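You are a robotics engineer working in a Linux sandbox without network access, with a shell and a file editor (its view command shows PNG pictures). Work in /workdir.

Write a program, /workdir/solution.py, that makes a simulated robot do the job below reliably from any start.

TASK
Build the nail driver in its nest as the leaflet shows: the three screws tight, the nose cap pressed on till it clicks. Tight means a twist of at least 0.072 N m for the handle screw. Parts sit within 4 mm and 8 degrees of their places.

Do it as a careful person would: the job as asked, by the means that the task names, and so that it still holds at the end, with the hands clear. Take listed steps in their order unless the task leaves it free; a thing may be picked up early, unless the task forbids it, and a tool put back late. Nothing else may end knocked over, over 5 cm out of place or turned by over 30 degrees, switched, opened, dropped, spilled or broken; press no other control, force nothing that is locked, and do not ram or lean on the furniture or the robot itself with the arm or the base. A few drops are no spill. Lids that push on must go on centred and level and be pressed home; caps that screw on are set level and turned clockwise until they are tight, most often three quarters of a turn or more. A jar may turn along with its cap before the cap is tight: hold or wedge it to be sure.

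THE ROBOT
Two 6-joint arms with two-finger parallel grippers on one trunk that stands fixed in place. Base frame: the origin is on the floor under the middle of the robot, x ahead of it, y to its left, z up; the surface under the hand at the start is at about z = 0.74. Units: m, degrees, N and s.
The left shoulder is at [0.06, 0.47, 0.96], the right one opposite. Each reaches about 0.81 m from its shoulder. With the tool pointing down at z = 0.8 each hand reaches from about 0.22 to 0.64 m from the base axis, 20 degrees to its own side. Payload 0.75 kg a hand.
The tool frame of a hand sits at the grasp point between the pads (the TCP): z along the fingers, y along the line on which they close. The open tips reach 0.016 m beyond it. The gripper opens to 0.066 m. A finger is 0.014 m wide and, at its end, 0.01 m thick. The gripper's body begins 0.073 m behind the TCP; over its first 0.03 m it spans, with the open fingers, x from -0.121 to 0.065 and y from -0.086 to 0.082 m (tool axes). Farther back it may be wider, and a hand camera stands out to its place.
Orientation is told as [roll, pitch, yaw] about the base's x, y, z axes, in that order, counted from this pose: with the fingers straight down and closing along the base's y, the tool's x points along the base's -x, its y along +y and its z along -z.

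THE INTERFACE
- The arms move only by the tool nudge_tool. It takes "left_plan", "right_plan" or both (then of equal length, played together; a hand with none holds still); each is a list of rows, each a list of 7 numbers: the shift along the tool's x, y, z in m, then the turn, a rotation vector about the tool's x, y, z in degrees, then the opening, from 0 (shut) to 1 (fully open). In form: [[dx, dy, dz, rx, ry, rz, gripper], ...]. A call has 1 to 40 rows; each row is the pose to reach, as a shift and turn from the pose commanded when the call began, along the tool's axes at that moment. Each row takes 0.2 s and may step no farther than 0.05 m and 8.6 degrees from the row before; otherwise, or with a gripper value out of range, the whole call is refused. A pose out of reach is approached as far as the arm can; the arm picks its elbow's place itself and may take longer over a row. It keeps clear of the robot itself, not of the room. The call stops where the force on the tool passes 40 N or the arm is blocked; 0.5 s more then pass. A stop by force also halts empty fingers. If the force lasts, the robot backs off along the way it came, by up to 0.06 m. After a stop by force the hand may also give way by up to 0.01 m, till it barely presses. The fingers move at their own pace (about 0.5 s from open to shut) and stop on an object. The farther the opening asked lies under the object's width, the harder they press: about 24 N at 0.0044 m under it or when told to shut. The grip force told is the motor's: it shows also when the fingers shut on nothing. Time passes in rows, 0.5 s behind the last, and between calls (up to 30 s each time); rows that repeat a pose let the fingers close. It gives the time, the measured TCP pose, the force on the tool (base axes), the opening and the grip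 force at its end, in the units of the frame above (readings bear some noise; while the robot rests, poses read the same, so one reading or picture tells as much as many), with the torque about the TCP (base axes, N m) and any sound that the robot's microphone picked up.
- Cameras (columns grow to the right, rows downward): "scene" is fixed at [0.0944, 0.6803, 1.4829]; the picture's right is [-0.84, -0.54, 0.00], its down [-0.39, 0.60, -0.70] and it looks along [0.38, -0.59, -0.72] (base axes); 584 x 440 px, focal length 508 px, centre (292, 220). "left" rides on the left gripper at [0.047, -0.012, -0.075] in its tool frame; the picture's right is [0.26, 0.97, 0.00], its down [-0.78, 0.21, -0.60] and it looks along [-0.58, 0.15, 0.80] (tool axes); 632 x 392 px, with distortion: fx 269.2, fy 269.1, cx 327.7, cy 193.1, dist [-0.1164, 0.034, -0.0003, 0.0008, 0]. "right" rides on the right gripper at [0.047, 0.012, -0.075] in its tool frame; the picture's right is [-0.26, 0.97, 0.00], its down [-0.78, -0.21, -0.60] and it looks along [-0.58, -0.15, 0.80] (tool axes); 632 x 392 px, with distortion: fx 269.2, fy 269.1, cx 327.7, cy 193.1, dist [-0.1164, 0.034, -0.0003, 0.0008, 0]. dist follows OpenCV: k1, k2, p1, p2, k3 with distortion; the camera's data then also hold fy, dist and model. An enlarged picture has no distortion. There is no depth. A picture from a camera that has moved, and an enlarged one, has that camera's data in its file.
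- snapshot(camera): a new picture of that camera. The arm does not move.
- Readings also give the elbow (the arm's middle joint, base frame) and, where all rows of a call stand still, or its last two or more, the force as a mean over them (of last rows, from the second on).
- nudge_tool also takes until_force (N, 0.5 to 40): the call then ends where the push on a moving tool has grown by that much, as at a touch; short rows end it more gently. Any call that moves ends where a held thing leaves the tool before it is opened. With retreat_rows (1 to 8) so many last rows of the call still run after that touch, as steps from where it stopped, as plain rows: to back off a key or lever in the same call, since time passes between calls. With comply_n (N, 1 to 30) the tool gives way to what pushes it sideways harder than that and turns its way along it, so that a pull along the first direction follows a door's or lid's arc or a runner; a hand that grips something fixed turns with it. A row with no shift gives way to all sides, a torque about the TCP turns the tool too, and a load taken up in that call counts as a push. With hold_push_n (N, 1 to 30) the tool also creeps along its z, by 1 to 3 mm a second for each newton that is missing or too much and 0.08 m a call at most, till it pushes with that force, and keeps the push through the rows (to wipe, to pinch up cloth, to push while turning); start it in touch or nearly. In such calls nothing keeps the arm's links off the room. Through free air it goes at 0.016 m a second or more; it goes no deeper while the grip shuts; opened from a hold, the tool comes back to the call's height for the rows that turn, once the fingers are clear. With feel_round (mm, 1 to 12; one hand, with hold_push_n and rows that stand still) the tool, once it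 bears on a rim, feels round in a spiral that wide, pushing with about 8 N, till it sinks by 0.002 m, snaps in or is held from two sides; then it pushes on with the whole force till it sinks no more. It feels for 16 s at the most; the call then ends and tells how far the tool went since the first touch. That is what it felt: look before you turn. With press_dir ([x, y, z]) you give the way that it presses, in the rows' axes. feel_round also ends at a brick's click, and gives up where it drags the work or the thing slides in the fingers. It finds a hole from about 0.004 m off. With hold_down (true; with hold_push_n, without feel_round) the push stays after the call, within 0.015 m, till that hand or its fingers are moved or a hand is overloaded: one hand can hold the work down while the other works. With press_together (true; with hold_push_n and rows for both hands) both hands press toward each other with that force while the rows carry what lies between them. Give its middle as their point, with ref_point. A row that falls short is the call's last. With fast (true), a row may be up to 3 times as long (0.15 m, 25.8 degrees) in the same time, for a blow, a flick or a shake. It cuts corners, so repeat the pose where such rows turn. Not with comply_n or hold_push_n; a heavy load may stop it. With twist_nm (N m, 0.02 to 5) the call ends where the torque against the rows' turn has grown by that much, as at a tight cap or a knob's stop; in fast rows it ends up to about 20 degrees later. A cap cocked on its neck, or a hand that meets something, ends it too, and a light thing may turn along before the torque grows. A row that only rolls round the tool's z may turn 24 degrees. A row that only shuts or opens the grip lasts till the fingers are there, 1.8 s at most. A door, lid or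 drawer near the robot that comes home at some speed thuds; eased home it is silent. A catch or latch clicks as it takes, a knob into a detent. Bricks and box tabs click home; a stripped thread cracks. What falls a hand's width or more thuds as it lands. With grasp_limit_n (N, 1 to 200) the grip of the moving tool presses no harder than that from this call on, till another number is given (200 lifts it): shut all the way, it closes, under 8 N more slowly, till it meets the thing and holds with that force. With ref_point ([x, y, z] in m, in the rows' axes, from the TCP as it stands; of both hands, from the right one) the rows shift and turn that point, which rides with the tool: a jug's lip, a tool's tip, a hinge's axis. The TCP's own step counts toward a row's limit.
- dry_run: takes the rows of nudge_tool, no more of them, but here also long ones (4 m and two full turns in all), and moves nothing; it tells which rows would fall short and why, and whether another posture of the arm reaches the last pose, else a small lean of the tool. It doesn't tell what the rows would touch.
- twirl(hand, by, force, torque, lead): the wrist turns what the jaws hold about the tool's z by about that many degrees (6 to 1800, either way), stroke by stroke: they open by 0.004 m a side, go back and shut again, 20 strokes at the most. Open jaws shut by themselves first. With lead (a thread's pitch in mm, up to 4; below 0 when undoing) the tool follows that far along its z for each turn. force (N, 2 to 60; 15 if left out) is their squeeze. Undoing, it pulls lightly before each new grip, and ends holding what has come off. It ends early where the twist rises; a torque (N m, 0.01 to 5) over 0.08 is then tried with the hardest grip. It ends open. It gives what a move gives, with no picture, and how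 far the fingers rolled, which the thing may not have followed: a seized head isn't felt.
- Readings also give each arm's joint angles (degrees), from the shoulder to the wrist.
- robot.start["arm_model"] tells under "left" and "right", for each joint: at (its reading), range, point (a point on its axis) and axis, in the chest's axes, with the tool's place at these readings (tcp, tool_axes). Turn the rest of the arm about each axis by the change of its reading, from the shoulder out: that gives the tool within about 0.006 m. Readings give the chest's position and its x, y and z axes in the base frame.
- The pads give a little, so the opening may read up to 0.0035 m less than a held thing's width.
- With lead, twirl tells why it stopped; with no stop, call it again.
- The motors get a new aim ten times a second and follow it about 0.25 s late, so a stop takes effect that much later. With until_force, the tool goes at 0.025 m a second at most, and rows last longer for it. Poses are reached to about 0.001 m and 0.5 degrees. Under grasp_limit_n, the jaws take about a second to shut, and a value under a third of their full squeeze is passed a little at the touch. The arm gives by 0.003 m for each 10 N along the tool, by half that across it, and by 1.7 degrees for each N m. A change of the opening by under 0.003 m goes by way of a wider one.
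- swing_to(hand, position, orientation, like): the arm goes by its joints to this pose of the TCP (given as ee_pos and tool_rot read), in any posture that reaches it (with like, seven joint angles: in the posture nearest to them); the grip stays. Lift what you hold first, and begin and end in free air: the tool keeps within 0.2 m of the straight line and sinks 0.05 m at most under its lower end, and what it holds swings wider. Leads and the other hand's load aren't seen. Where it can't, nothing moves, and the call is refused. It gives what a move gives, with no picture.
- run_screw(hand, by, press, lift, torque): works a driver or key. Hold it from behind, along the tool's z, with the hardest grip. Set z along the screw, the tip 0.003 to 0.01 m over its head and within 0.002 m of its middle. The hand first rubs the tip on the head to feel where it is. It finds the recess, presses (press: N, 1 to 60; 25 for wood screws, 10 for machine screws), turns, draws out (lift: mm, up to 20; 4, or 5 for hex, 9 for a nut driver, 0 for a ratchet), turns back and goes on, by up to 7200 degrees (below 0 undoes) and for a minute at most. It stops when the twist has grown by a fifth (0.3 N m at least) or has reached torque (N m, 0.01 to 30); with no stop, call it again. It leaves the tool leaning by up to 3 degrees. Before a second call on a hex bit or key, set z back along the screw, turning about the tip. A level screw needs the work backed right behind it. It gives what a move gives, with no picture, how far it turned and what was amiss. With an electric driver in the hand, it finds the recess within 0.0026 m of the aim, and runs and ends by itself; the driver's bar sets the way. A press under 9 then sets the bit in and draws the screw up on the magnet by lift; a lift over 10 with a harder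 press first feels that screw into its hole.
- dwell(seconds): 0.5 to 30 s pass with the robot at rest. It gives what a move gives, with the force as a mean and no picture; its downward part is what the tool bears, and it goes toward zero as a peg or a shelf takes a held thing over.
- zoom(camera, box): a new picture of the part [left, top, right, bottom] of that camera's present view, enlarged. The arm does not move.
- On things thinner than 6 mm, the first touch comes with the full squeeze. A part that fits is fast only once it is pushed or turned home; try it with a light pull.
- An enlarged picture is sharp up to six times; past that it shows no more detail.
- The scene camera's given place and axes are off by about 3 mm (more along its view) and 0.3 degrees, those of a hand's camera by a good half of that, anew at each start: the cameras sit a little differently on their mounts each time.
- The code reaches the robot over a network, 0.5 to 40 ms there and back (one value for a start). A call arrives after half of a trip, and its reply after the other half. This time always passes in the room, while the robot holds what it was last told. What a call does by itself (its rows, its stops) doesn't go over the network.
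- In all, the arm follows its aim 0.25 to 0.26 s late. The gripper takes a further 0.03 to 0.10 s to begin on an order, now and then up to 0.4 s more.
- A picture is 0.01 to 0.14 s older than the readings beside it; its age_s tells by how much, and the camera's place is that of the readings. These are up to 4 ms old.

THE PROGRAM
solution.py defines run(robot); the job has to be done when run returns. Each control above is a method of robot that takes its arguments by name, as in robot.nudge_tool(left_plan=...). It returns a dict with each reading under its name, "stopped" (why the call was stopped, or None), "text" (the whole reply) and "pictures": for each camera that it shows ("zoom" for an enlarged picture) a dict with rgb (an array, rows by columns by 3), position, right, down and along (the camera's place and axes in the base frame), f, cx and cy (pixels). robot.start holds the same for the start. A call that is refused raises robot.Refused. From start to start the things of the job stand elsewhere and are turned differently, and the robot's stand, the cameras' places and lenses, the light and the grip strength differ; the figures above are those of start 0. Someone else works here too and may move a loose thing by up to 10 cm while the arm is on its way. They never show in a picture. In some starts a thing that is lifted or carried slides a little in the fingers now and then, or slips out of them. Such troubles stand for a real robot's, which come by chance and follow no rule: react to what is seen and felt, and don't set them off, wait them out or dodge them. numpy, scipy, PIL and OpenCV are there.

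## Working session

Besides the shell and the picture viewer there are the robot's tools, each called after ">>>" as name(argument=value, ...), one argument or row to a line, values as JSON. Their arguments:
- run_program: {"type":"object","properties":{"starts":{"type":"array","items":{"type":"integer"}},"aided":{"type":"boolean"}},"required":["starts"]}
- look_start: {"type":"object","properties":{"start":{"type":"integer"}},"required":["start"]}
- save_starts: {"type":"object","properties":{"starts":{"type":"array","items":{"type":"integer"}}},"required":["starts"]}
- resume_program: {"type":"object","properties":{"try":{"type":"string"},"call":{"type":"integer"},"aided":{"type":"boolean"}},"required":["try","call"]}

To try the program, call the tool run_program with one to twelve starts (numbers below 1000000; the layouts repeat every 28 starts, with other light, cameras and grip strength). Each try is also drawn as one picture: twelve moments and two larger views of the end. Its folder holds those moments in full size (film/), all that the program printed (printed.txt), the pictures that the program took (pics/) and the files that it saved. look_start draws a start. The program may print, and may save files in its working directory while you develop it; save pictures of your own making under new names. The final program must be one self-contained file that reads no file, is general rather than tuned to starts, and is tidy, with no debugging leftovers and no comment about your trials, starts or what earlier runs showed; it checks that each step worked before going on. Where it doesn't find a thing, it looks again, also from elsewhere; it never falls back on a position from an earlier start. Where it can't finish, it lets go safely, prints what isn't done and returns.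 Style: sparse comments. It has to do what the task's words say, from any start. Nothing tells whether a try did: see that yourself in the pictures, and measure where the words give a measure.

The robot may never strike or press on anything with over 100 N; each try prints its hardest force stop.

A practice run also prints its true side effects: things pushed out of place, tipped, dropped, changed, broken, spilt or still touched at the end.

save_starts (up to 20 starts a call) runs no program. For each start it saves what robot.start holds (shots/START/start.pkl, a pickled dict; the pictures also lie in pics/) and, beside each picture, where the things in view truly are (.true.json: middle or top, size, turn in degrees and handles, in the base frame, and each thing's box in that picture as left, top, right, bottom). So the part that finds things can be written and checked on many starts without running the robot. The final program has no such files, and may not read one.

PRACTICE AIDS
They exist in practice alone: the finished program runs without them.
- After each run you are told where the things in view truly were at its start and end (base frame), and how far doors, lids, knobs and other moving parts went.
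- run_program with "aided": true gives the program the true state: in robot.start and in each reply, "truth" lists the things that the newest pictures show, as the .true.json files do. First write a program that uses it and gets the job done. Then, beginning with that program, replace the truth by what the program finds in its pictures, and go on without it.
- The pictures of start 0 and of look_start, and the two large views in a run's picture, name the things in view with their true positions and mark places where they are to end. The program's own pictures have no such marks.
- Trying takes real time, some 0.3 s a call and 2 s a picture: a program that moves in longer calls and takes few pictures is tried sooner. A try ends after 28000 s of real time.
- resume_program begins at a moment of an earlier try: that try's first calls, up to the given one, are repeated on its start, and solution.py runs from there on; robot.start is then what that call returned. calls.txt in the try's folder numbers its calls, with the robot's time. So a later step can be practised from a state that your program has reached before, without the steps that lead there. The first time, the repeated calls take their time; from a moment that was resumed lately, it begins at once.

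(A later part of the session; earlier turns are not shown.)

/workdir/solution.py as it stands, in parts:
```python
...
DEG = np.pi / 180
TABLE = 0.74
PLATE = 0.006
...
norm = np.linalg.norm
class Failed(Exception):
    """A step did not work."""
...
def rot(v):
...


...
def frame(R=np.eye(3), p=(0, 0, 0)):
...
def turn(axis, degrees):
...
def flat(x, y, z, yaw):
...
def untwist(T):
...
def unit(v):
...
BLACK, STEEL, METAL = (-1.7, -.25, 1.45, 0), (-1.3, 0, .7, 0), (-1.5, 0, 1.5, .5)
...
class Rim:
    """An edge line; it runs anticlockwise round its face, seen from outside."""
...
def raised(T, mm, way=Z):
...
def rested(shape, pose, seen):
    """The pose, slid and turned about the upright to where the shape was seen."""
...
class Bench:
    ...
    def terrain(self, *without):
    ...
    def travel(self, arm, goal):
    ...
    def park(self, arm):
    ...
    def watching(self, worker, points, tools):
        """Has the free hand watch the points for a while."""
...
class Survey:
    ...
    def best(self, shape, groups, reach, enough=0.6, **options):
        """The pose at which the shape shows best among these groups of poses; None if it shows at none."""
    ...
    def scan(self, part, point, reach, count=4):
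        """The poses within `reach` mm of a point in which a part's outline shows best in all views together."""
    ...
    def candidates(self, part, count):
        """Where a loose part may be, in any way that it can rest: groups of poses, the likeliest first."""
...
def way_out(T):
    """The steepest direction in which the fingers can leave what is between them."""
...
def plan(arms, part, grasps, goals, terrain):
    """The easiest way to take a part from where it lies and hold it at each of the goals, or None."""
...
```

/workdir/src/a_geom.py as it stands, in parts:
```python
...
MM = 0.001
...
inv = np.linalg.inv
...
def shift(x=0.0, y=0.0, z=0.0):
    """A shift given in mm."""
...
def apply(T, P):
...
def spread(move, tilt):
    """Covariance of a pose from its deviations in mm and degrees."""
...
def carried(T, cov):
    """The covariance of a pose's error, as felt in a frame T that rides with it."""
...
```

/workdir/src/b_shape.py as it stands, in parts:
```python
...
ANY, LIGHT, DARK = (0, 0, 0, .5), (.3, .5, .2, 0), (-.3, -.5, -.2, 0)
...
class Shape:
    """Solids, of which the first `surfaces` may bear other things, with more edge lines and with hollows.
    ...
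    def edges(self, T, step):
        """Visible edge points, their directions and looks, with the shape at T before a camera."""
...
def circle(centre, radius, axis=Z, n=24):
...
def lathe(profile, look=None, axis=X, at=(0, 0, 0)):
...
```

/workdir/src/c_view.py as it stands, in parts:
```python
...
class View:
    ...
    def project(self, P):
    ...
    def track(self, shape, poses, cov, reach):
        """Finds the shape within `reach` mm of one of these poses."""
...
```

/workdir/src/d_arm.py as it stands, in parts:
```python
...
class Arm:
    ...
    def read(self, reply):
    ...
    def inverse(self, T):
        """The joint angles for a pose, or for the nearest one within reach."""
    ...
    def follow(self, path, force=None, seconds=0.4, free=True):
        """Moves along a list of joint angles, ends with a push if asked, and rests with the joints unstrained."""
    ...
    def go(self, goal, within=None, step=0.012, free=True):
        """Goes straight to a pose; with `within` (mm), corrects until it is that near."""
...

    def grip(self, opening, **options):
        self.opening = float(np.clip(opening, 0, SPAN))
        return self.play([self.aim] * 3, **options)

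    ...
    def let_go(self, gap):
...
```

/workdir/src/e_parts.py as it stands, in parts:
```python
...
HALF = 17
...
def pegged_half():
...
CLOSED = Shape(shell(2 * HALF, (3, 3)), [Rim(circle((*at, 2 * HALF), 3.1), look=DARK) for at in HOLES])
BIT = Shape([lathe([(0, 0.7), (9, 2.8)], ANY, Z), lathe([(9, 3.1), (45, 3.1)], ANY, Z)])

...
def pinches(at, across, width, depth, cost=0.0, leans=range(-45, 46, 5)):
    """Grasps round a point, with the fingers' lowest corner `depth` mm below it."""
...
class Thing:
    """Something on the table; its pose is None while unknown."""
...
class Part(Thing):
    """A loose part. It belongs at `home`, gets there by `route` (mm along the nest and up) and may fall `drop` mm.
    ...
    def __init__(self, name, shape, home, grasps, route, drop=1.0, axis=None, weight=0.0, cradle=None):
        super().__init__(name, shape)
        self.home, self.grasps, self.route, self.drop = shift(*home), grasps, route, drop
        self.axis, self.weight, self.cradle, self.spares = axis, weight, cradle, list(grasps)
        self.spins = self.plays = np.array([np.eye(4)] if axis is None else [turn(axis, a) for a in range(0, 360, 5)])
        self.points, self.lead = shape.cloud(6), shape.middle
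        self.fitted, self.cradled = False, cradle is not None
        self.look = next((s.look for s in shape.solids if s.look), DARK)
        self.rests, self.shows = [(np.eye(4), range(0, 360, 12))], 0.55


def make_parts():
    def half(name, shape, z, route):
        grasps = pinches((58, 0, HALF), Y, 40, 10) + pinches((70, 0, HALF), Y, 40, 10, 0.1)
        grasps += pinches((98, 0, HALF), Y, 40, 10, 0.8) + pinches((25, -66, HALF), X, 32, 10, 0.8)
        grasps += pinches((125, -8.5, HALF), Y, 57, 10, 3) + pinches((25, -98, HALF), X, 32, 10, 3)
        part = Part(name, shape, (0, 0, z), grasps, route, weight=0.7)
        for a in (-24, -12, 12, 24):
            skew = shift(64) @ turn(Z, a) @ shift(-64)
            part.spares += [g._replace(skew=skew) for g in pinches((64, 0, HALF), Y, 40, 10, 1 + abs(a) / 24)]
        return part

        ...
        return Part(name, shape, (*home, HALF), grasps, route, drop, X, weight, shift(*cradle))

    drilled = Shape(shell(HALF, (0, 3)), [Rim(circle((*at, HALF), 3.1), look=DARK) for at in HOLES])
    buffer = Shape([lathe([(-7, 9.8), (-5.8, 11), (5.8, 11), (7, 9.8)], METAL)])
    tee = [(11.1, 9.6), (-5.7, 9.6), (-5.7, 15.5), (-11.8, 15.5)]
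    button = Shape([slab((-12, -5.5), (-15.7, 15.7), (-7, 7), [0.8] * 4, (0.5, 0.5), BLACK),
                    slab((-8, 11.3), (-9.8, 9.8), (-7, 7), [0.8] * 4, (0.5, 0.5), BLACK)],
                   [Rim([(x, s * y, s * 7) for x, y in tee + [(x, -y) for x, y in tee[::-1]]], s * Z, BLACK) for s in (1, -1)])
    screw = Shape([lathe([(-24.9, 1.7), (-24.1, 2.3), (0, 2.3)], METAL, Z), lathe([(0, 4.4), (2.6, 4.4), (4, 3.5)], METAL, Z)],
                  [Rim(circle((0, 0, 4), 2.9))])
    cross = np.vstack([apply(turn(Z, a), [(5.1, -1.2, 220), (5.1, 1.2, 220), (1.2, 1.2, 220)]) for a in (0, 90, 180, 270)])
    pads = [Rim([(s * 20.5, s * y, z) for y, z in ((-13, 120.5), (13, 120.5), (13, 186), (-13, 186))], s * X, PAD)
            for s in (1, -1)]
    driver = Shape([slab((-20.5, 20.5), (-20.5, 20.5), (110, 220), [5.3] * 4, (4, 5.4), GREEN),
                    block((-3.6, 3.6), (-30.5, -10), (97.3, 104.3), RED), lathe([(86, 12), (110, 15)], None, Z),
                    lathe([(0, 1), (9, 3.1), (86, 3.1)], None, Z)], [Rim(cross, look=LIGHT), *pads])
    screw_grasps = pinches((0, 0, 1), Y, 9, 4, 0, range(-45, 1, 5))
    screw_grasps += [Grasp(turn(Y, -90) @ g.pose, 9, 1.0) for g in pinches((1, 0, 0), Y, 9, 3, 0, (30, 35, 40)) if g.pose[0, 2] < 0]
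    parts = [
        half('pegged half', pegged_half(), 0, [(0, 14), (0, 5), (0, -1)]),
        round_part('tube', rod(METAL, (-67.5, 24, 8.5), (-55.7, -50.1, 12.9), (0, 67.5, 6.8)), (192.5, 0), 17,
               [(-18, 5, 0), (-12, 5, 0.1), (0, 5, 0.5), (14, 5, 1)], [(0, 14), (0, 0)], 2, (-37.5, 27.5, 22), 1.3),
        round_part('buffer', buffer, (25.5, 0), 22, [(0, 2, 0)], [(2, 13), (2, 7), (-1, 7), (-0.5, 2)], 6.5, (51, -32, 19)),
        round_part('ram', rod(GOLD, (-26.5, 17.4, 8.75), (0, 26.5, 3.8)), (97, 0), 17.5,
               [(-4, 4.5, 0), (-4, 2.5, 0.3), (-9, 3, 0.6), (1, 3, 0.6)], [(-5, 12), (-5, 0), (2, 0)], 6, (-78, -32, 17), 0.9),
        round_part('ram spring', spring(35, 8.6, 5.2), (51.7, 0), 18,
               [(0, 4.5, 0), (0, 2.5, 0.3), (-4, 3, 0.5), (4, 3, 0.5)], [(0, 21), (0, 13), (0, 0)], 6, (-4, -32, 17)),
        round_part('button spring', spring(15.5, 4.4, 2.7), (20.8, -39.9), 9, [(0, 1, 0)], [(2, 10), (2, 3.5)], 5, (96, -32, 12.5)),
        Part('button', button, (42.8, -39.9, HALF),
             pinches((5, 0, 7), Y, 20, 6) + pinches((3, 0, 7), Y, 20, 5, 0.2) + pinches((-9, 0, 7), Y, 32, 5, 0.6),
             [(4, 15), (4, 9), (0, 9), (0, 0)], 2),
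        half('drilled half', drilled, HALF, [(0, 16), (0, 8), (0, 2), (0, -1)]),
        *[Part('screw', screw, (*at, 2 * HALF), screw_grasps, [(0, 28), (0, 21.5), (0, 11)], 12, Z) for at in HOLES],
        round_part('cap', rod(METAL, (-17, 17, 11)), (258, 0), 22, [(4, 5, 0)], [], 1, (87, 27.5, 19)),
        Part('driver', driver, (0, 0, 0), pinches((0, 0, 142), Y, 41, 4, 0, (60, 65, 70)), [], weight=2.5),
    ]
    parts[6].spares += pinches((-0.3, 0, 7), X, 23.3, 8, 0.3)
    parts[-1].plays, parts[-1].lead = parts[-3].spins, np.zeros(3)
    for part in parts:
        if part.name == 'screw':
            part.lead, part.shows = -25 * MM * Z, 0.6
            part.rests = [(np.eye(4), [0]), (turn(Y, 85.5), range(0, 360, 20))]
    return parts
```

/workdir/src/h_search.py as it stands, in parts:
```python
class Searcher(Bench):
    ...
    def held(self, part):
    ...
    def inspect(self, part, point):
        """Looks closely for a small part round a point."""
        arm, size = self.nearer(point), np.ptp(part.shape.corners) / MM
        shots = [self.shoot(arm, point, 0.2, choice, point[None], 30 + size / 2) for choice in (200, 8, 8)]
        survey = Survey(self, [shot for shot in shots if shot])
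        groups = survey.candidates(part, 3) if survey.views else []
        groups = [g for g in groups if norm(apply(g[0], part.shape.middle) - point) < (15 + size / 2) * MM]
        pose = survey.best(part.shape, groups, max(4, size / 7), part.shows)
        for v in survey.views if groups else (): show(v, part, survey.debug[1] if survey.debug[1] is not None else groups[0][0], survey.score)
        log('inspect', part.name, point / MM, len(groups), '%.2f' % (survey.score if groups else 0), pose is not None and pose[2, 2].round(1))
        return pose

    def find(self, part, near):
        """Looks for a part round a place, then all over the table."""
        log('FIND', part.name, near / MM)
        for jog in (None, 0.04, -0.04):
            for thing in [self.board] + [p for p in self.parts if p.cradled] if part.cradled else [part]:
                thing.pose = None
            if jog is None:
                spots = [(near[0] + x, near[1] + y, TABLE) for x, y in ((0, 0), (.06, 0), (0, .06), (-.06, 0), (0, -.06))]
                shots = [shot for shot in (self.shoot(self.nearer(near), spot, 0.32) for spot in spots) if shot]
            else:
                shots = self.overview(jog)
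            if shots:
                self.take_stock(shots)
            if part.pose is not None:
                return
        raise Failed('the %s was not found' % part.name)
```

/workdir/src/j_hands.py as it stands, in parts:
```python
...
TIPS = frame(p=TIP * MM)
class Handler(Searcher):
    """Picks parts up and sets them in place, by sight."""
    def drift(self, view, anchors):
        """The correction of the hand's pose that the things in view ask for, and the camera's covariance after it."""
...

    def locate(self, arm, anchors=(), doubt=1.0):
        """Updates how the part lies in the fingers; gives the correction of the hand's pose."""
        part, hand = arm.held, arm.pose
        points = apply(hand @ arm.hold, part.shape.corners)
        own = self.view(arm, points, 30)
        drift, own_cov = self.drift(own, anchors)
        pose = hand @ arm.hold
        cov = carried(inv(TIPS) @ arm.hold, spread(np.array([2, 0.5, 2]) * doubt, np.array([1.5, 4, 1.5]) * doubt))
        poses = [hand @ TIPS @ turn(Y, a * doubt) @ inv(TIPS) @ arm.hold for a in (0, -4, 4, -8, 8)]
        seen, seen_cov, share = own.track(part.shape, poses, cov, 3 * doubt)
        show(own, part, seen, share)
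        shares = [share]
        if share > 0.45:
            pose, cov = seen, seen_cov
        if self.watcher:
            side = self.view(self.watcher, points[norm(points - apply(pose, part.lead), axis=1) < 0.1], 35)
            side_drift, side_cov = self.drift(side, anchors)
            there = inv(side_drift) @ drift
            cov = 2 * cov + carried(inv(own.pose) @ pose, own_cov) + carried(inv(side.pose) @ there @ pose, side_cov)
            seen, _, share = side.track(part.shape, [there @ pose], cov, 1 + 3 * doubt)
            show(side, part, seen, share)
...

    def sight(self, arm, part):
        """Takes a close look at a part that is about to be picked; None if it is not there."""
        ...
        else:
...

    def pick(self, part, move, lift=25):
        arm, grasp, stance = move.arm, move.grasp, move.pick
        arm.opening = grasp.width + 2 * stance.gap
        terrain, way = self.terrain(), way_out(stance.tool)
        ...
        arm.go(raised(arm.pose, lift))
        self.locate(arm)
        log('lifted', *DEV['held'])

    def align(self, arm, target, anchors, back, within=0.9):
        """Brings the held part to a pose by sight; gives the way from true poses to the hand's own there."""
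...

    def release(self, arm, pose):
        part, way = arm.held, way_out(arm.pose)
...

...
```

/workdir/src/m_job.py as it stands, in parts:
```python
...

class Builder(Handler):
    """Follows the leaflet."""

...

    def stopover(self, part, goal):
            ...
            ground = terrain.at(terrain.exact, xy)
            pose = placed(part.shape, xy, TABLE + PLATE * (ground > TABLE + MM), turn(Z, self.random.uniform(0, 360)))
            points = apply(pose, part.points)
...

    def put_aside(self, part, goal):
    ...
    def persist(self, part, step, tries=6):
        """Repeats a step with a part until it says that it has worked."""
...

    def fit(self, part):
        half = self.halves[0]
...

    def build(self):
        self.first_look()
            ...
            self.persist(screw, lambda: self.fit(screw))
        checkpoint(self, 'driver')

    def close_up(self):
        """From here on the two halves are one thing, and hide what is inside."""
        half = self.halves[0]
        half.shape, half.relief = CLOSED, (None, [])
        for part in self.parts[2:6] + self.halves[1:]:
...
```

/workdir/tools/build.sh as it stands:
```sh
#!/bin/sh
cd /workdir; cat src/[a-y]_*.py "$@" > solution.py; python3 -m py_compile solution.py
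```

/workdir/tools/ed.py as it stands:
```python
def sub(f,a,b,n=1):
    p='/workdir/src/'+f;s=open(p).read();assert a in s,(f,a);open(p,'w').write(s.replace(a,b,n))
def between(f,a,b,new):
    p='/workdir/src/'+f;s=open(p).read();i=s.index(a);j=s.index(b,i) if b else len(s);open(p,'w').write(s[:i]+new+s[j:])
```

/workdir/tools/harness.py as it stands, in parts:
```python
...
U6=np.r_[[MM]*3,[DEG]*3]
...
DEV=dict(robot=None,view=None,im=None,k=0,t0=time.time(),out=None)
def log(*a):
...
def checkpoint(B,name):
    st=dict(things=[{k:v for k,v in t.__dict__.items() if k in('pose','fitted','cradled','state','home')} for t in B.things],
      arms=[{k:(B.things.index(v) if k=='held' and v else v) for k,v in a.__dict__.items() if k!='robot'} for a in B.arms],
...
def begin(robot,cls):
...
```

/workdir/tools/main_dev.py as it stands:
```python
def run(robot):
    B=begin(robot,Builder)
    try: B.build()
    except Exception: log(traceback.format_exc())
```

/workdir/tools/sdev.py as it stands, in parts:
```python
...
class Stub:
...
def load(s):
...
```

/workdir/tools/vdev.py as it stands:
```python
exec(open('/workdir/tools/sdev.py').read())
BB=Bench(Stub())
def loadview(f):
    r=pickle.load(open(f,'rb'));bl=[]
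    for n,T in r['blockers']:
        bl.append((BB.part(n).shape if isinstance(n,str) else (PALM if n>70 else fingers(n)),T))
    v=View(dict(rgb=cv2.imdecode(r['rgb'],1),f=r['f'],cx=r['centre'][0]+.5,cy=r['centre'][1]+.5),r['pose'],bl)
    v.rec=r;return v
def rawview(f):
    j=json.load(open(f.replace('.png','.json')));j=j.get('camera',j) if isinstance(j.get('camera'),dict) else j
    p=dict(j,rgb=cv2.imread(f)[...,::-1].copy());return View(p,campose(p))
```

View /tmp/m.png

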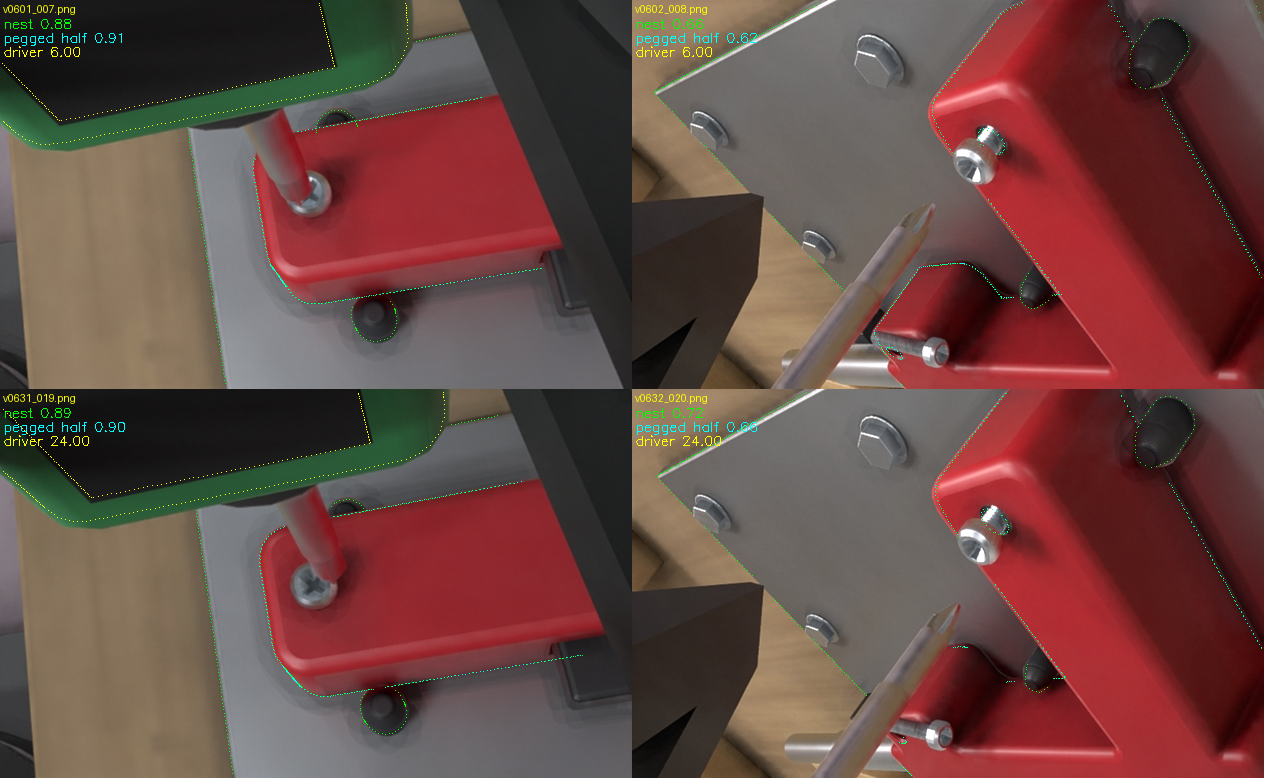

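```bash
cd /workdir; cat > /tmp/b1.py <<'E'
exec(open('/workdir/tools/vdev.py').read())
import re
def show(*a): pass
H=Handler(Stub());st=pickle.load(open('runs/027_start3/state_over.pkl','rb'))
for t,d in zip(H.things,st['things']): t.__dict__.update(d)
half=H.parts[0];half.shape=CLOSED;BB=H
drv=H.driver
full=Shape(drv.shape.solids[:3]+[lathe([(0,.7),(9,2.8)],ANY,Z),lathe([(9,3.1),(86,3.1)],ANY,Z)],drv.shape.rims)
L=[l for l in open('runs/027_start3/log.txt') if 'belief' in l]
hole=apply(half.pose@H.parts[10].home,np.zeros(3))
ims=[]
for l in L:
    n=int(l.split()[0]);tru=np.array(eval(l[l.index('(['):l.index('])')+2])[0])
    own=loadview(glob.glob('runs/027_start3/v%04d*.pkl'%(n-1))[0]);side=loadview(glob.glob('runs/027_start3/v%04d*.pkl'%n)[0])
    for v in (own,side): v.blockers=[b for b in v.blockers if b[0] is not drv.shape]
    pose=own.rec['fits'][-1][1]
    d,oc=H.drift(own,[H.nest,half]);sd,sc=H.drift(side,[H.nest,half])
    out=[(d@pose)[:3,3]-hole]
    cov=carried(shift(z=-142),spread(1,1.5))
    p1,c1,s1=own.track(full,[pose],cov,3);out.append((d@p1)[:3,3]-hole)
    there=inv(sd)@d
    cov=2*c1+carried(inv(own.pose)@p1,oc)+carried(inv(side.pose)@there@p1,sc)
    p2,c2,s2=side.track(full,[there@p1],cov,5);out.append((sd@p2)[:3,3]-hole)
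    t=tru-(.368,.039,.780)
    print(n,'%.2f %.2f'%(s1,s2),*[(o-t)/MM for o in out],np.sqrt(np.diag(c2))[:3]/MM)
E
python3 /tmp/b1.py
```

```text
592 0.56 0.50 [-0.2   0.68  4.33] [ 0.47 -0.18  4.07] [-0.1  -0.48  3.94] [0.37 0.17 0.37]
597 0.56 0.38 [-0.33  0.14  5.62] [ 0.35 -0.94  5.44] [-0.11 -1.12  5.15] [0.38 0.17 0.38]
602 0.47 0.49 [ 0.05 -0.39  5.01] [ 0.19 -1.85  4.87] [ 0.32 -1.63  4.61] [0.48 0.2  0.47]
607 0.59 0.31 [0.27 0.57 4.79] [ 1.07 -1.53  4.88] [ 1.45 -1.17  4.59] [0.45 0.19 0.52]
612 0.58 0.54 [0.74 0.83 5.04] [ 1.45 -1.26  5.13] [ 1.45 -1.35  5.35] [0.38 0.17 0.46]
617 0.59 0.47 [-0.27  0.77  5.69] [ 0.38 -1.32  5.75] [ 0.26 -1.29  5.54] [0.35 0.16 0.35]
622 0.55 0.52 [0.34 0.37 5.41] [ 0.95 -1.96  6.  ] [ 0.67 -1.82  5.29] [0.37 0.16 0.36]
627 0.54 0.46 [0.57 0.62 4.98] [ 0.85 -0.51  5.29] [ 0.19 -0.68  4.83] [0.36 0.17 0.35]
632 0.54 0.36 [0.44 0.25 5.11] [ 0.73 -1.22  5.66] [ 0.19 -1.51  5.52] [0.41 0.19 0.33]
637 0.55 0.25 [-0.09  0.27  5.67] [ 0.41 -2.17  5.8 ] [ 0.71 -1.89  5.59] [0.39 0.17 0.45]
```

```bash
cd /workdir; cat >> /tmp/b1.py <<'E'
    if n in (597,617,632):
        T=(sd@p2).copy();T[:3,3]=hole+t;T=inv(sd)@T
        for v,P in ((side,T),(own,inv(d)@sd@T)):
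            im=cv2.resize(np.clip(v.rgb*1.6,0,255).astype(np.uint8),None,fx=2,fy=2,interpolation=cv2.INTER_CUBIC)
            for p in v.edges(full,inv(v.pose)@P,5)[1]: cv2.circle(im,(int(2*p[0]+1),int(2*p[1]+1)),1,(0,255,0),-1)
            c=np.int32(2*v.project(apply(P,[0,0,.012])));im=np.pad(im,((200,200),(200,200),(0,0)))[c[1]:c[1]+400,c[0]:c[0]+400];ims.append(im)
cv2.imwrite('/tmp/m.png',np.vstack([np.hstack(ims[::2]),np.hstack(ims[1::2])])[...,::-1])
E
python3 /tmp/b1.py >/dev/null
```

```text
(no output)
```

View /tmp/m.png

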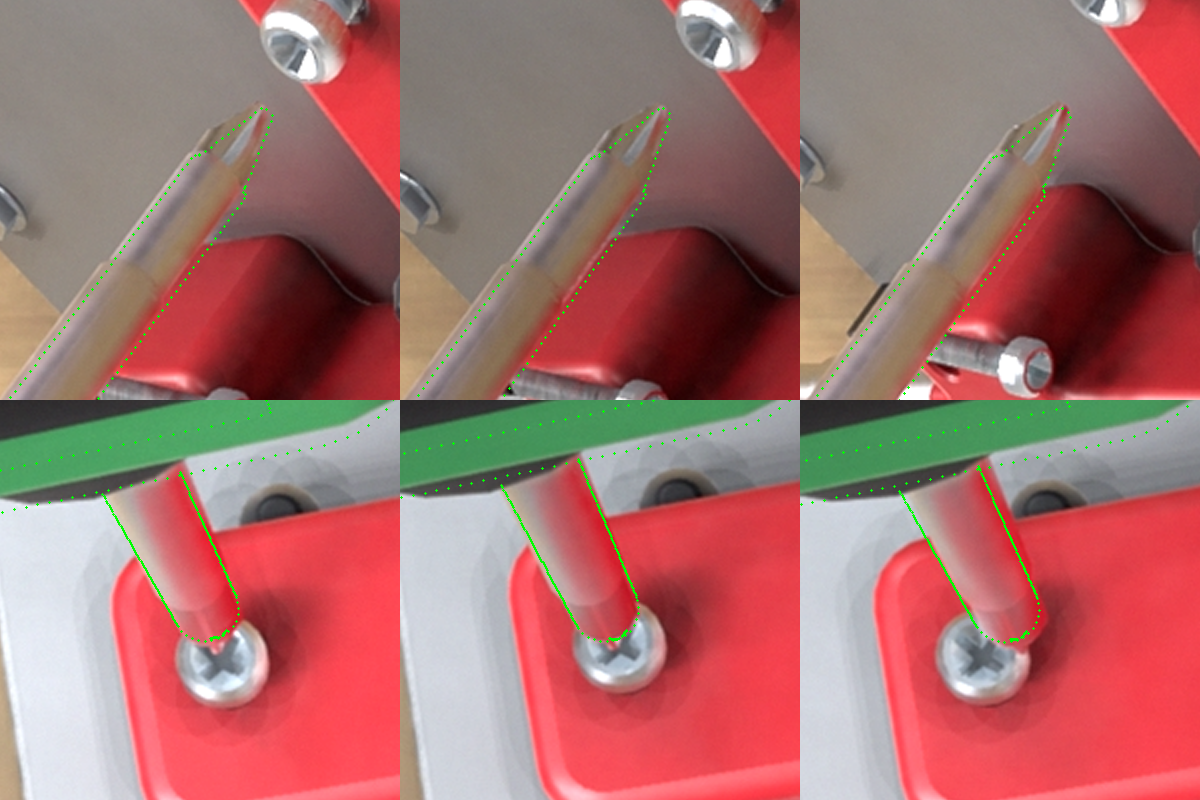

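```bash
cd /workdir; cat /tmp/a6.py; time python3 /tmp/a6.py runs/031_start66 2>&1 | cut -c1-200 | tail -40
```

```text
exec(open('/workdir/tools/vdev.py').read())
import re,os
def triple(fs):
    S=Survey(BB,[]);S.views=[loadview(f) for f in fs];S.masks=[v.clear() for v in S.views]
    for t in BB.things: t.pose=None
    for n,T in S.views[0].rec['blockers']:
        if isinstance(n,str) and n!='screw': BB.part(n).pose=T
    return S
ims=[]
for run in sys.argv[1:]:
  for line in open(run+'/log.txt'):
    m=re.match(r'(\d+) \d+s inspect (\w+) \[(.*?)\] (\d) (\S+) (\S+)',line)
    if not m or m[4]=='0': continue
    fs=sorted(glob.glob('%s/v%04d_*.pkl'%(run,int(m[1]))))[:3];part=BB.part(m[2]);pt=np.array(m[3].split(),float)*MM
    S=triple(fs);t=time.time();poses=S.scan(part,pt,18);t1=time.time()
    pose=S.best(part.shape,[[p] for p in poses],3,0)
    if pose is None: print(m[1],'none');continue
    print(run[-2:],m[1],m[2],(pt[:2]/MM).round(),m[5],'-> %.2f'%S.score,np.array(S.merits[:2]),(apply(pose,part.shape.middle)/MM).round(),pose[2,2].round(1),'%.1f %.1f'%(t1-t,time.time()-t1),flush=True)
    v=S.views[0];im=draw(v,part.shape,pose)[96:296,216:416].copy();cv2.putText(im,'%s %.2f'%(m[1],S.score),(3,14),0,.5,(255,255,0),1);ims.append(im)
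ims+=[ims[0]*0]*(-len(ims)%8);cv2.imwrite('/tmp/m.png',np.vstack([np.hstack(ims[i:i+8]) for i in range(0,len(ims),8)])[...,::-1])
66 261 screw [ 678. -158.] 0.28 -> 0.36 [0.38 0.31] [ 697. -157.  744.] 0.1 0.9 1.3
66 270 screw [398.  98.] 0.41 -> 0.83 [0.67 0.59] [385. 116. 744.] 0.1 0.9 0.2
66 277 screw [402. -88.] 0.93 -> 0.20 [0.24 0.22] [ 403. -107.  749.] 0.1 1.0 1.4
66 296 screw [398. -20.] 0.39 -> 0.61 [0.47 0.45] [399. -18. 749.] 0.1 1.0 1.4
66 304 screw [380. 122.] 0.47 -> 0.78 [0.64 0.61] [384. 116. 744.] 0.1 1.0 1.3
66 312 screw [ 682. -158.] 0.32 -> 0.40 [0.42 0.36] [ 696. -156.  744.] 0.1 0.9 1.6
66 319 screw [386.  96.] 0.39 -> 0.82 [0.56 0.52] [385. 116. 744.] 0.1 1.6 0.2
66 326 screw [ 430. -132.] 0.34 -> 0.47 [0.41 0.41] [ 430. -135.  749.] 0.1 1.3 1.5
66 332 screw [342. -86.] 0.30 -> 0.30 [0.16 0.14] [340. -82. 749.] 0.1 1.2 1.3
66 339 screw [322.  42.] 0.49 -> 0.45 [0.18 0.18] [325.  22. 760.] 1.0 0.9 1.7
66 347 screw [432. -86.] 0.46 -> 0.26 [0.34 0.32] [444. -70. 744.] 0.1 1.6 1.5
66 396 screw [380. 126.] 0.47 -> 0.82 [0.65 0.6 ] [385. 116. 744.] 0.1 1.1 0.2
66 403 screw [404. -12.] 0.43 -> 0.79 [0.4 0.4] [398. -18. 749.] 0.1 1.2 1.4
66 413 screw [ 678. -156.] 0.58 -> 0.36 [0.38 0.35] [ 696. -158.  744.] 0.1 1.1 1.3
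66 431 screw [404. -88.] 0.51 -> 0.29 [0.21 0.2 ] [398. -93. 760.] 1.0 1.0 1.7
66 437 screw [ 430. -126.] 0.45 -> 0.41 [0.41 0.38] [ 430. -135.  749.] 0.1 1.9 1.7
66 444 screw [330.  68.] 0.41 -> 0.36 [0.33 0.32] [315.  80. 744.] 0.1 1.5 1.4
66 493 screw [380. 126.] 0.47 -> 0.75 [0.64 0.59] [384. 116. 744.] 0.1 1.0 1.8
66 499 screw [400. -16.] 0.58 -> 0.61 [0.45 0.42] [398. -18. 749.] 0.1 1.3 1.5
66 506 screw [ 732. -154.] 0.15 -> 0.35 [0.35 0.34] [ 712. -155.  744.] 0.1 0.9 1.4
66 512 screw [ 682. -158.] 0.31 -> 0.42 [0.32 0.3 ] [ 697. -155.  744.] 0.1 1.0 1.4
66 520 screw [328.  26.] 0.42 -> 0.24 [0.19 0.18] [331.  25. 749.] 0.1 0.9 1.5
66 526 screw [392. 108.] 0.61 -> 0.79 [0.66 0.6 ] [385. 116. 744.] 0.1 0.9 1.3
66 545 screw [398. -18.] 0.54 -> 0.58 [0.46 0.44] [399. -18. 749.] 0.1 0.9 1.4
66 552 screw [400. -84.] 0.69 -> 0.25 [0.24 0.23] [400. -96. 749.] 0.1 0.9 1.5
66 570 screw [396. -22.] 0.50 -> 0.61 [0.43 0.43] [399. -17. 749.] 0.1 0.9 1.3
66 576 screw [430. -86.] 0.58 -> 0.37 [0.32 0.32] [443. -72. 749.] 0.1 0.9 1.3
66 582 screw [ 430. -120.] 0.42 -> 0.29 [0.4  0.39] [ 442. -122.  744.] 0.1 1.2 1.3
66 588 screw [402. -84.] 0.54 -> 0.29 [0.22 0.22] [388. -95. 749.] 0.1 0.8 1.3
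66 594 screw [332.  20.] 0.48 -> 0.26 [0.18 0.18] [328.  12. 749.] 0.1 0.9 1.4
66 602 screw [332.  64.] 0.46 -> 0.34 [0.33 0.31] [349.  80. 749.] 0.1 1.0 1.7
66 615 screw [ 406. -116.] 0.39 -> 0.45 [0.22 0.22] [ 406. -122.  749.] 0.1 1.1 0.9
66 663 screw [402. -14.] 0.52 -> 0.63 [0.42 0.41] [399. -18. 749.] 0.1 0.9 1.4
66 669 screw [ 682. -158.] 0.28 -> 0.42 [0.46 0.4 ] [ 696. -157.  744.] 0.1 1.0 1.2
66 679 screw [430. -86.] 0.39 -> 0.27 [0.37 0.34] [442. -69. 749.] 0.1 1.0 1.4
66 691 screw [330.  24.] 0.58 -> 0.22 [0.18 0.18] [333.  24. 749.] 0.1 0.8 1.3
66 745 screw [402. -14.] 0.44 -> 0.49 [0.45 0.45] [400. -17. 749.] 0.1 0.9 1.3
66 752 screw [ 684. -158.] 0.41 -> 0.36 [0.44 0.39] [ 696. -156.  744.] 0.1 0.8 1.2
66 759 screw [328.  70.] 0.62 -> 0.33 [0.32 0.31] [313.  81. 744.] 0.1 1.2 1.4
66 778 screw [400. -14.] 0.72 -> 0.78 [0.4 0.4] [398. -18. 749.] 0.1 0.9 1.4
real	2m11.732s
user	2m2.820s
sys	0m3.154s
```

```bash
cd /workdir; cp -r src /tmp/src_c6; python3 - <<'E'
exec(open('tools/ed.py').read())
# ---- parts
sub('e_parts.py',"BIT = Shape([lathe([(0, 0.7), (9, 2.8)], ANY, Z), lathe([(9, 3.1), (45, 3.1)], ANY, Z)])",
 "HEAD = Shape([lathe([(0, 4.4), (2.6, 4.4), (4, 3.5)], METAL, Z)], [Rim(circle((0, 0, 4), 2.9))])\nRESTING, RECESS = 4.8, 2.0")
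sub('e_parts.py',"""    screw = Shape([lathe([(-24.9, 1.7), (-24.1, 2.3), (0, 2.3)], METAL, Z), lathe([(0, 4.4), (2.6, 4.4), (4, 3.5)], METAL, Z)],
                  [Rim(circle((0, 0, 4), 2.9))])""","""    screw = Shape([lathe([(-24.9, 1.7), (-24.1, 2.3), (0, 2.3)], METAL, Z), *HEAD.solids], HEAD.rims)""")
sub('e_parts.py',"pinches((98, 0, HALF), Y, 40, 10, 0.8) + pinches((25, -66, HALF), X, 32, 10, 0.8)","pinches((98, 0, HALF), Y, 40, 10, 0.6) + pinches((25, -66, HALF), X, 32, 10, 1.5)")
sub('e_parts.py',"def half(name, shape, z, route):","def half(name, shape, z):")
sub('e_parts.py',"part = Part(name, shape, (0, 0, z), grasps, route, weight=0.7)","part = Part(name, shape, (0, 0, z), grasps, [(0, 16), (0, 0)], weight=0.7)\n        part.slack = 1.3")
sub('e_parts.py',"half('pegged half', pegged_half(), 0, [(0, 14), (0, 5), (0, -1)])","half('pegged half', pegged_half(), 0)")
sub('e_parts.py',"half('drilled half', drilled, HALF, [(0, 16), (0, 8), (0, 2), (0, -1)])","half('drilled half', drilled, HALF)")
sub('e_parts.py',"self.rests, self.shows = [(np.eye(4), range(0, 360, 12))], 0.55","self.rests, self.slack = [(np.eye(4), range(0, 360, 12))], 3.0")
sub('e_parts.py',"part.lead, part.shows = -25 * MM * Z, 0.6","part.lead, part.tight = -25 * MM * Z, False")
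sub('e_parts.py',"[(4, 5, 0)], [], 1, (87, 27.5, 19))","[(4, 4, 0), (0, 4, 0.3)], [(27, 0), (12, 0)], 0, (87, 27.5, 19))")
sub('e_parts.py',"    parts[6].spares +=","    parts[-2].lead = -17 * MM * X\n    parts[6].spares +=")
# ---- arm
sub('d_arm.py',"    def grip(self, opening, **options):",'''    def rub(self, goal, axis, radius=5):
        """Circles round a pose, across an axis, so that what is held can slip into its place."""
        ring = circle(np.zeros(3), radius * MM, axis, 8)
        sizes = np.interp(range(34), (0, 22, 33), (0.2, 1, 0))
        self.follow([self.inverse(frame(p=size * ring[k % 8]) @ goal) for k, size in enumerate(sizes)], free=False)

    def push(self, way, force, seconds):
        """Presses on what the hand touches, and eases off again."""
        return self.follow([self.inverse(frame(p=5 * MM * way) @ self.pose)], force * way, seconds)

    def grip(self, opening, **options):''')
# ---- search
between('h_search.py',"        groups = survey.candidates(part, 3)","    def find(self","""        poses = survey.scan(part, point, 14 + size / 6) if survey.views else []
        others = [p.middle for p in self.parts if p is not part and p.pose is not None and p.name == part.name]
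        poses = [T for T in poses if all(norm(apply(T, part.shape.middle) - other) > 8 * MM for other in others)]
        pose = survey.best(part.shape, [[T] for T in poses], 3, 0.55)
        for v in survey.views if poses else (): show(v, part, survey.debug[1] if survey.debug[1] is not None else poses[0], survey.score)
        log('inspect', part.name, point / MM, len(poses), '%.2f' % (survey.score if poses else 0), pose is not None and pose[2, 2].round(1))
        return pose

""")
# ---- hands
between('j_hands.py',"    def locate(self","    def sight(self",'''    def watch(self, arm, part, pose, anchors, margin):
        """A view of a part, with the drift of that camera's hand and its covariance."""
        points, lead = apply(pose, part.shape.corners), apply(pose, part.lead)
        if part is self.driver:
            drift = self.drift(self.view(arm, lead[None], 45), anchors) if anchors else (np.eye(4), spread(2.5, 0.6))
            return self.view(arm, points[points[:, 2] > lead[2] + 0.08], 15), *drift
        view = self.view(arm, points[norm(points - lead, axis=1) < 0.1] if arm is self.watcher else points, margin)
        return view, *self.drift(view, anchors)

    def locate(self, arm, anchors=(), doubt=1.0):
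        """Updates how the part lies in the fingers; gives the correction of the hand's pose."""
        part, hand = arm.held, arm.pose
        own, drift, own_cov = self.watch(arm, part, hand @ arm.hold, anchors, 30)
        if self.watcher:
            side, side_drift, side_cov = self.watch(self.watcher, part, hand @ arm.hold, anchors, 35)
            there = inv(side_drift) @ drift
        fits = []
        for pivot in (0, -12, 12, -24, 24):
            pose, *poses = [hand @ TIPS @ turn(Y, pivot + a * doubt) @ inv(TIPS) @ arm.hold for a in (0, -4, 4, -8, 8)]
            cov = carried(inv(TIPS) @ arm.hold, spread(np.array([2, 0.5, 2]) * doubt, np.array([1.5, 4, 1.5]) * doubt))
            seen, seen_cov, share = own.track(part.shape, [pose, *poses], cov, 3 * doubt)
            shares = [share]
            if share > 0.45:
                pose, cov = seen, seen_cov
            if self.watcher:
                cov = 2 * cov + carried(inv(own.pose) @ pose, own_cov) + carried(inv(side.pose) @ there @ pose, side_cov)
                seen, _, share = side.track(part.shape, [there @ pose], cov, 1 + 3 * doubt)
                shares.append(share)
                if share > 0.45:
                    pose = inv(there) @ seen
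            fits.append((np.mean(shares) - 0.12 * bool(pivot), pose, shares))
            if min(shares) > 0.55 and not pivot:
                break
            doubt = max(doubt, 1)
        _, pose, shares = max(fits, key=lambda fit: fit[0])
        show(own, part, pose, shares[0])
        if self.watcher: show(side, part, there @ pose, shares[1])
        DEV['held'] = np.array(shares), untwist(inv(hand @ TIPS) @ pose @ inv(arm.hold) @ TIPS) / U6
        arm.hold = inv(hand) @ pose
        return drift

''')
sub('j_hands.py',"""        self.locate(arm)
        log('lifted', *DEV['held'])
""","""        if part.name != 'screw':
            self.locate(arm)
            log('lifted', *DEV['held'])
        return pose
""")
sub('j_hands.py',"    def pick(self, part, move, lift=25):\n","    def pick(self, part, move, lift=25):\n        \"\"\"Takes a part up; gives the pose in which it lay.\"\"\"\n")
between('j_hands.py',"    def release(self","",'''    def release(self, arm, pose, gap=3):
        part, way = arm.held, way_out(arm.pose)
        arm.let_go(gap)
        part.pose = pose
        if self.watcher: show(self.view(self.watcher, apply(pose, part.shape.corners), 35), part, pose, arm.width)
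        arm.go(raised(arm.pose, 35, way), step=0.007)

    def advance(self, arm, target, anchors, back, way):
        """Moves the held part on to a pose, and rubs it in if it catches; gives how many mm short it stays."""
        part = arm.held
        arm.go(back @ target @ inv(arm.hold), step=0.004, free=False)
        for rubs in range(1 if part.name == 'screw' else 3):
            if rubs:
                arm.rub(raised(back @ target, -3, way) @ inv(arm.hold), way)
            back = inv(self.locate(arm, anchors, 1 if rubs else 0.5))
            short = (apply(arm.pose @ arm.hold, part.shape.corners) - apply(back @ target, part.shape.corners)) @ way / MM
            log('step', rubs, arm.miss(back @ target @ inv(arm.hold)) @ self.nest.pose[:3, :3], 'high %.1f %.1f' % (short.min(), short.max()), *DEV['held'], off(part))
            if short.max() < part.slack:
                break
        return short, back

    def insert(self, arm, route, anchors, way):
        """Takes the held part along a route, starting over where it stays caught; tells whether it got to the end."""
        back = inv(self.locate(arm, anchors))
        log('over', self.watcher and self.watcher.name, *DEV['held'])
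        for _ in range(8):
            back = self.align(arm, route[0], anchors, back)
            for target in route[1:]:
                short, back = self.advance(arm, target, anchors, back, way)
                if short.max() > arm.held.slack:
                    arm.go(raised(arm.pose, (route[0] - target)[:3, 3] @ way / MM - short.min(), way))
                    break
            else:
                return True
        return False

    def set_down(self, part, move, pose):
        """Stands the held part on a level place."""
        arm, pose = move.arm, pose @ move.places[0].spin
        tools = [raised(pose, h) @ inv(arm.hold) for h in (20, 0, 40)]
        self.travel(arm, tools[0])
        with self.watching(arm, apply(pose, part.lead) + np.outer((12, 25), Z * MM), tools):
            if self.watcher or part.name != 'screw':
                self.locate(arm)
                log('set down', *DEV['held'])
            arm.go(raised(pose, 5) @ inv(arm.hold), 1.0)
            arm.go(raised(pose, -1.5) @ inv(arm.hold), step=0.002, free=False)
            log('set down', arm.miss(pose @ inv(arm.hold)))
            self.release(arm, rested(part.shape, pose, arm.pose @ arm.hold))

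    def check(self, arms, part, anchors):
        """Where a part that was just set down lies; None if it is not seen."""
        pose, cov, found = part.pose, carried(frame(p=-part.shape.middle), spread(2, 3)), False
        for arm in arms:
            view = self.view(arm, apply(part.pose, part.shape.corners), 35)
            drift, camera_cov = self.drift(view, anchors)
            prior = cov + carried(inv(view.pose) @ inv(drift) @ pose, camera_cov)
            seen, seen_cov, share = view.track(part.shape, [inv(drift) @ pose], prior, 5)
            show(view, part, seen, share)
            if share > 0.45:
                pose, cov, found = drift @ seen, 2 * seen_cov, True
            log('check', part.name, '%.2f' % share, untwist(inv(part.pose) @ pose) / U6, off(part))
        return pose if found else None

    def rise(self, arm, screw):
        """How many mm a screw's head stands over its seat; None if it is not seen over its hole."""
        half, fits = self.halves[0], []
        seat, known, screw.pose = half.pose @ screw.home, screw.pose, None
        view = self.view(arm, seat[None, :3, 3], 40)
        drift, camera_cov = self.drift(view, [self.nest, half])
        screw.pose = known
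        for height in np.arange(0, 11, 2.5):
            pose = inv(drift) @ raised(seat, height)
            cov = spread([0.5, 0.5, 1.5], 1) + carried(inv(view.pose) @ pose, camera_cov)
            seen, _, share = view.track(HEAD, [pose], cov, 1.5)
            fits.append((share, (inv(seat) @ drift @ seen)[:3, 3] / MM, seen))
        share, place, seen = max(fits, key=lambda fit: fit[0])
        show(view, Thing('head', HEAD), seen, share)
        log('rise', arm.name, '%.2f' % share, place, off(screw))
        return place[2] if share > 0.5 and norm(place[:2]) < 2 else None
''')
open('src/k_driver.py','w').write('''
# ---------------------------------------------------------------- the screwdriver

class Driving(Handler):
    """Works the electric screwdriver, which runs while its bit is pressed down."""

    def peck(self, arm, recess, slack):
        """Sets the bit down on a recess; tells whether it went in."""
        tool = recess @ inv(arm.hold)
        arm.go(raised(tool, 6), 1.0, 0.005)
        arm.go(raised(tool, -2.5), step=0.003, free=False)
        miss = arm.miss(tool)
        log('peck', miss, bit())
        return norm(miss[:2]) < 1.7 + slack and -1.3 - slack / 2 < miss[2] < 2.5

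    def run_down(self, arm):
        """Runs the screw down and lets the bit ratchet on it; tells whether the bit stayed in the recess."""
        tool = arm.pose
        for force, seconds in ((6, 1.4), (7, 4.4), (10, 2)):
            arm.push(-Z, force, seconds)
            miss = arm.miss(tool)
            log('press', force, miss, bit())
            if norm(miss[:2]) > 3.5:
                return False
        return True

    def tighten(self, arm, screw, spin):
        half = self.halves[0]
        seat = half.pose @ screw.home @ spin
        tools = [raised(seat, h) @ inv(arm.hold) for h in (22, 2, 50)]
        self.travel(arm, tools[0])
        with self.watching(arm, seat[:3, 3] + np.outer((3, 10, 100), Z * MM), tools):
            height, pressed = RESTING, False
            for attempt in range(24):
                back = inv(self.locate(arm, [self.nest, half], 0.5 if attempt else 1))
                log('aim', self.watcher and self.watcher.name, *DEV['held'], apply(inv(back) @ arm.pose @ arm.hold, np.zeros(3)) / MM - (half.pose @ screw.home)[:3, 3] / MM, bit())
                if pressed or not attempt:
                    seen = self.rise(self.watcher or arm, screw)
                    height = height if seen is None else seen
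                    screw.pose = raised(half.pose @ screw.home, height)
                    screw.tight = screw.tight and height < 1.5
                    if screw.tight:
                        return
                slack = min(0.1 * attempt, 1)
                aside = frame(p=np.r_[self.random.normal(size=2) * slack * MM, 0])
                pressed = self.peck(arm, aside @ back @ raised(seat, height + RECESS), slack)
                screw.tight = pressed and self.run_down(arm)
                arm.go(raised(arm.pose, 9))
        screw.tight = False
        raise Failed('a screw would not tighten')

    def put_back(self, arm):
        """Feels for the hole in the block with the bit, and lowers the screwdriver into it."""
        home = self.rack.pose
        self.travel(arm, raised(home, 75) @ inv(arm.hold))
        for attempt in range(30):
            if attempt % 8 == 0:
                self.locate(arm, doubt=0.5)
            aside = rot(Z * 2.4 * attempt) @ X * 1.3 * np.sqrt(attempt) * MM
            tool = frame(p=aside) @ home @ inv(arm.hold)
            arm.go(raised(tool, 67), 1.2)
            arm.go(raised(tool, 51), step=0.004, free=False)
            log('put back', arm.miss(raised(tool, 60)), *DEV['held'], bit())
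            if arm.miss(raised(tool, 60))[2] > 5:
                arm.go(raised(arm.pose, (home[2, 3] - (arm.pose @ arm.hold)[2, 3]) / MM), step=0.006, free=False)
                log('put back', arm.miss(tool), bit())
                return self.release(arm, home, 9)
        raise Failed('the screwdriver would not go back into its block')

    def drive(self):
        driver, half = self.driver, self.halves[0]
        screws = [screw for screw in self.screws if not screw.tight]
        move = plan(self.arms, driver, driver.grasps, [raised(half.pose @ s.home, 9) for s in screws], self.terrain(driver))
        if move is None:
            raise Failed('the screwdriver is out of reach')
        self.rack.pose = self.pick(driver, move, 85)
        for screw, place in zip(screws, move.places):
            self.tighten(move.arm, screw, place.spin)
        self.put_back(move.arm)
        return True
''')
sub('m_job.py',"class Builder(Handler):","class Builder(Driving):")
between('m_job.py',"    def fit(self","    def build(self",'''    def snap(self, arm, way):
        """Pushes the held cap on, harder and harder, until it clicks."""
        for force in range(6, 34, 4):
            reply = arm.push(unit(-force * way - 1.5 * Z), force, 0.6)
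            self.view(self.watcher or arm, arm.pose[None, :3, 3], 60)
            log('snap', force, reply['stopped'], said(reply), off(arm.held), off(self.halves[1]))
            if 'click' in reply['text']:
                return True
        return False

    def fit(self, part):
        """Takes a part to its place in the work; tells whether it is there."""
        half, tube = self.parts[:2]
        base = self.nest if part is half else half
        goal, way, anchors = base.pose @ part.home, Z, [self.nest] + [half] * (part is not half)
        if part is self.cap:
            way, anchors = half.pose[:3, 0], [half, tube]
        move = plan(self.arms, part, part.grasps, [goal], self.terrain(part))
        log('PLAN', part.name, move and (move.arm.name, round(float(move.cost), 2), move.pick.gap, round(float(move.places[0].lift), 1), move.pick.tool[2, :3], move.places[0].tool[2, :3]))
        if move is None:
            self.put_aside(part, goal)
            return False
        arm, place = move.arm, move.places[0]
        self.pick(part, move)
        route = [raised(raised(goal @ place.spin, x, half.pose[:3, 0] if half.fitted else X), max(z, place.lift)) for x, z in part.route]
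        tools = [T @ inv(arm.hold) for T in (raised(route[0], 8 if way is Z else 25), route[-1], raised(route[0], 35))]
        self.travel(arm, tools[0])
        with self.watching(arm, apply(route[0], part.lead) + np.outer((2, 8), Z * MM), tools):
            placed = self.insert(arm, route, anchors, way)
            if part is self.cap:
                placed = placed and self.snap(arm, way)
            self.release(arm, goal)
            arms = [a for a in (arm, self.watcher) if a]
            if part.name == 'screw':
                heights = [self.rise(a, part) for a in arms]
                part.pose = raised(goal, RESTING)
            else:
                seen = self.check(arms, part, anchors)
        log('TRUTH', part.name, placed, off(part))
        if part is half and seen is not None:
            half.pose = rested(half.shape, half.pose, seen)
        part.fitted = True
        return True

''')
sub('m_job.py',"        checkpoint(self, 'driver')\n","""        checkpoint(self, 'driver')
        self.persist(self.driver, self.drive)
        checkpoint(self, 'cap')
        self.persist(self.cap, lambda: self.fit(self.cap))
        self.park(self.active)
""")
sub('m_job.py',"pose = placed(part.shape, xy, TABLE + PLATE * (ground > TABLE + MM),","if ground > TABLE + MM and part.name != 'screw':\n                continue\n            pose = placed(part.shape, xy, TABLE + PLATE * (ground > TABLE + MM),")
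sub('m_job.py',"placed = self.insert","arrived = self.insert");sub('m_job.py',"placed = placed and","arrived = arrived and");sub('m_job.py',"part.name, placed,","part.name, arrived,")
E
cat >> tools/harness.py <<'E'
TN={'pegged half':'pegged','drilled half':'drilled','ram':'brass','button':'release','screw':'handle screw','driver':'electric','tube':'nail tube'}
def halfframe():
    B=DEV['B']
    for t in DEV['robot'].truth:
        if 'pegged' in t['name'] and B.parts[0].fitted: DEV['H']=flat(*t['centre'],t['yaw']*DEG)@shift(-74.85,42.4,-11)
    return DEV.get('H',B.nest.pose)
def off(part):
    H=halfframe();L=[t for t in DEV['robot'].truth if TN.get(part.name,part.name) in t['name'] and 'tilt' in t]
    if not L: return 'T-'
    want=apply(part.home,part.shape.middle if part.name!='pegged half' else np.array([74.85,-42.4,11])*MM)
    t=min(L,key=lambda t:norm(apply(inv(H),t['centre'])-want))
    return 'T%s t%s y%s'%(((apply(inv(H),t['centre'])-want)/MM).round(0).astype(int).tolist(),t['tilt'],t['yaw'])
def bit():
    B=DEV['B']
    if not B.robot.start.get('truth') and not DEV['robot'].truth: return ''
    DEV['robot'].zoom(camera='right',box=[0,0,632,392]);T=DEV['robot'].truth
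    sh=[t for t in T if 'shaft' in t['name']];S=[t for t in T if t['name']=='handle screw']
    if not sh: return 'B-'
    sh=sh[0];p=np.array(sh['pivot'])
    if not S: return 'B%s'%(p/MM)
    s=min(S,key=lambda t:norm(t['centre']-p))
    return 'B%s z%.0f sz%.0f ax%s turn %.0f yaw %.0f'%(((p-s['centre'])[:2]/MM).round(0),p[2]/MM-780,s['centre'][2]/MM-769.5,sh['axis'][:2],sh['now'],s['yaw'])
def said(r): return [l for l in r['text'].split('\n') if not l.startswith(('left','right','chest','time'))],r['right_ft_force']
E
sed -i "s/'state','home')/'state','home','tight')/" tools/harness.py
tools/build.sh tools/harness.py tools/main_dev.py; grep -n "shows" src/*.py | grep -v '"""'; python3 -m pyflakes solution.py 2>&1 | head
```

```text
src/b_shape.py:4:# How a thing's edge shows: weights on log RGB that fall on going outward, and on any contrast where that fails.
python3.13: No module named pyflakes
```

```bash
cd /workdir; python3 - <<'E'
exec(open('tools/ed.py').read())
sub('m_job.py',"half.pose[:3, 0] if half.fitted else X","base.pose[:3, 0]")
sub('k_driver.py',"(3, 10, 100)","(11, 20, 100)")
E
cat > /tmp/x8.py <<'E'
def run(robot):
    B=begin(robot,Builder)
    try:
        fit=B.fit
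        def short(part):
            if part in B.parts[2:7]:
                part.fitted=True;return True
            return fit(part)
        B.fit=short
        B.build()
    except Exception: log(traceback.format_exc())
E
tools/build.sh tools/harness.py /tmp/x8.py
```

```text
(no output)
```

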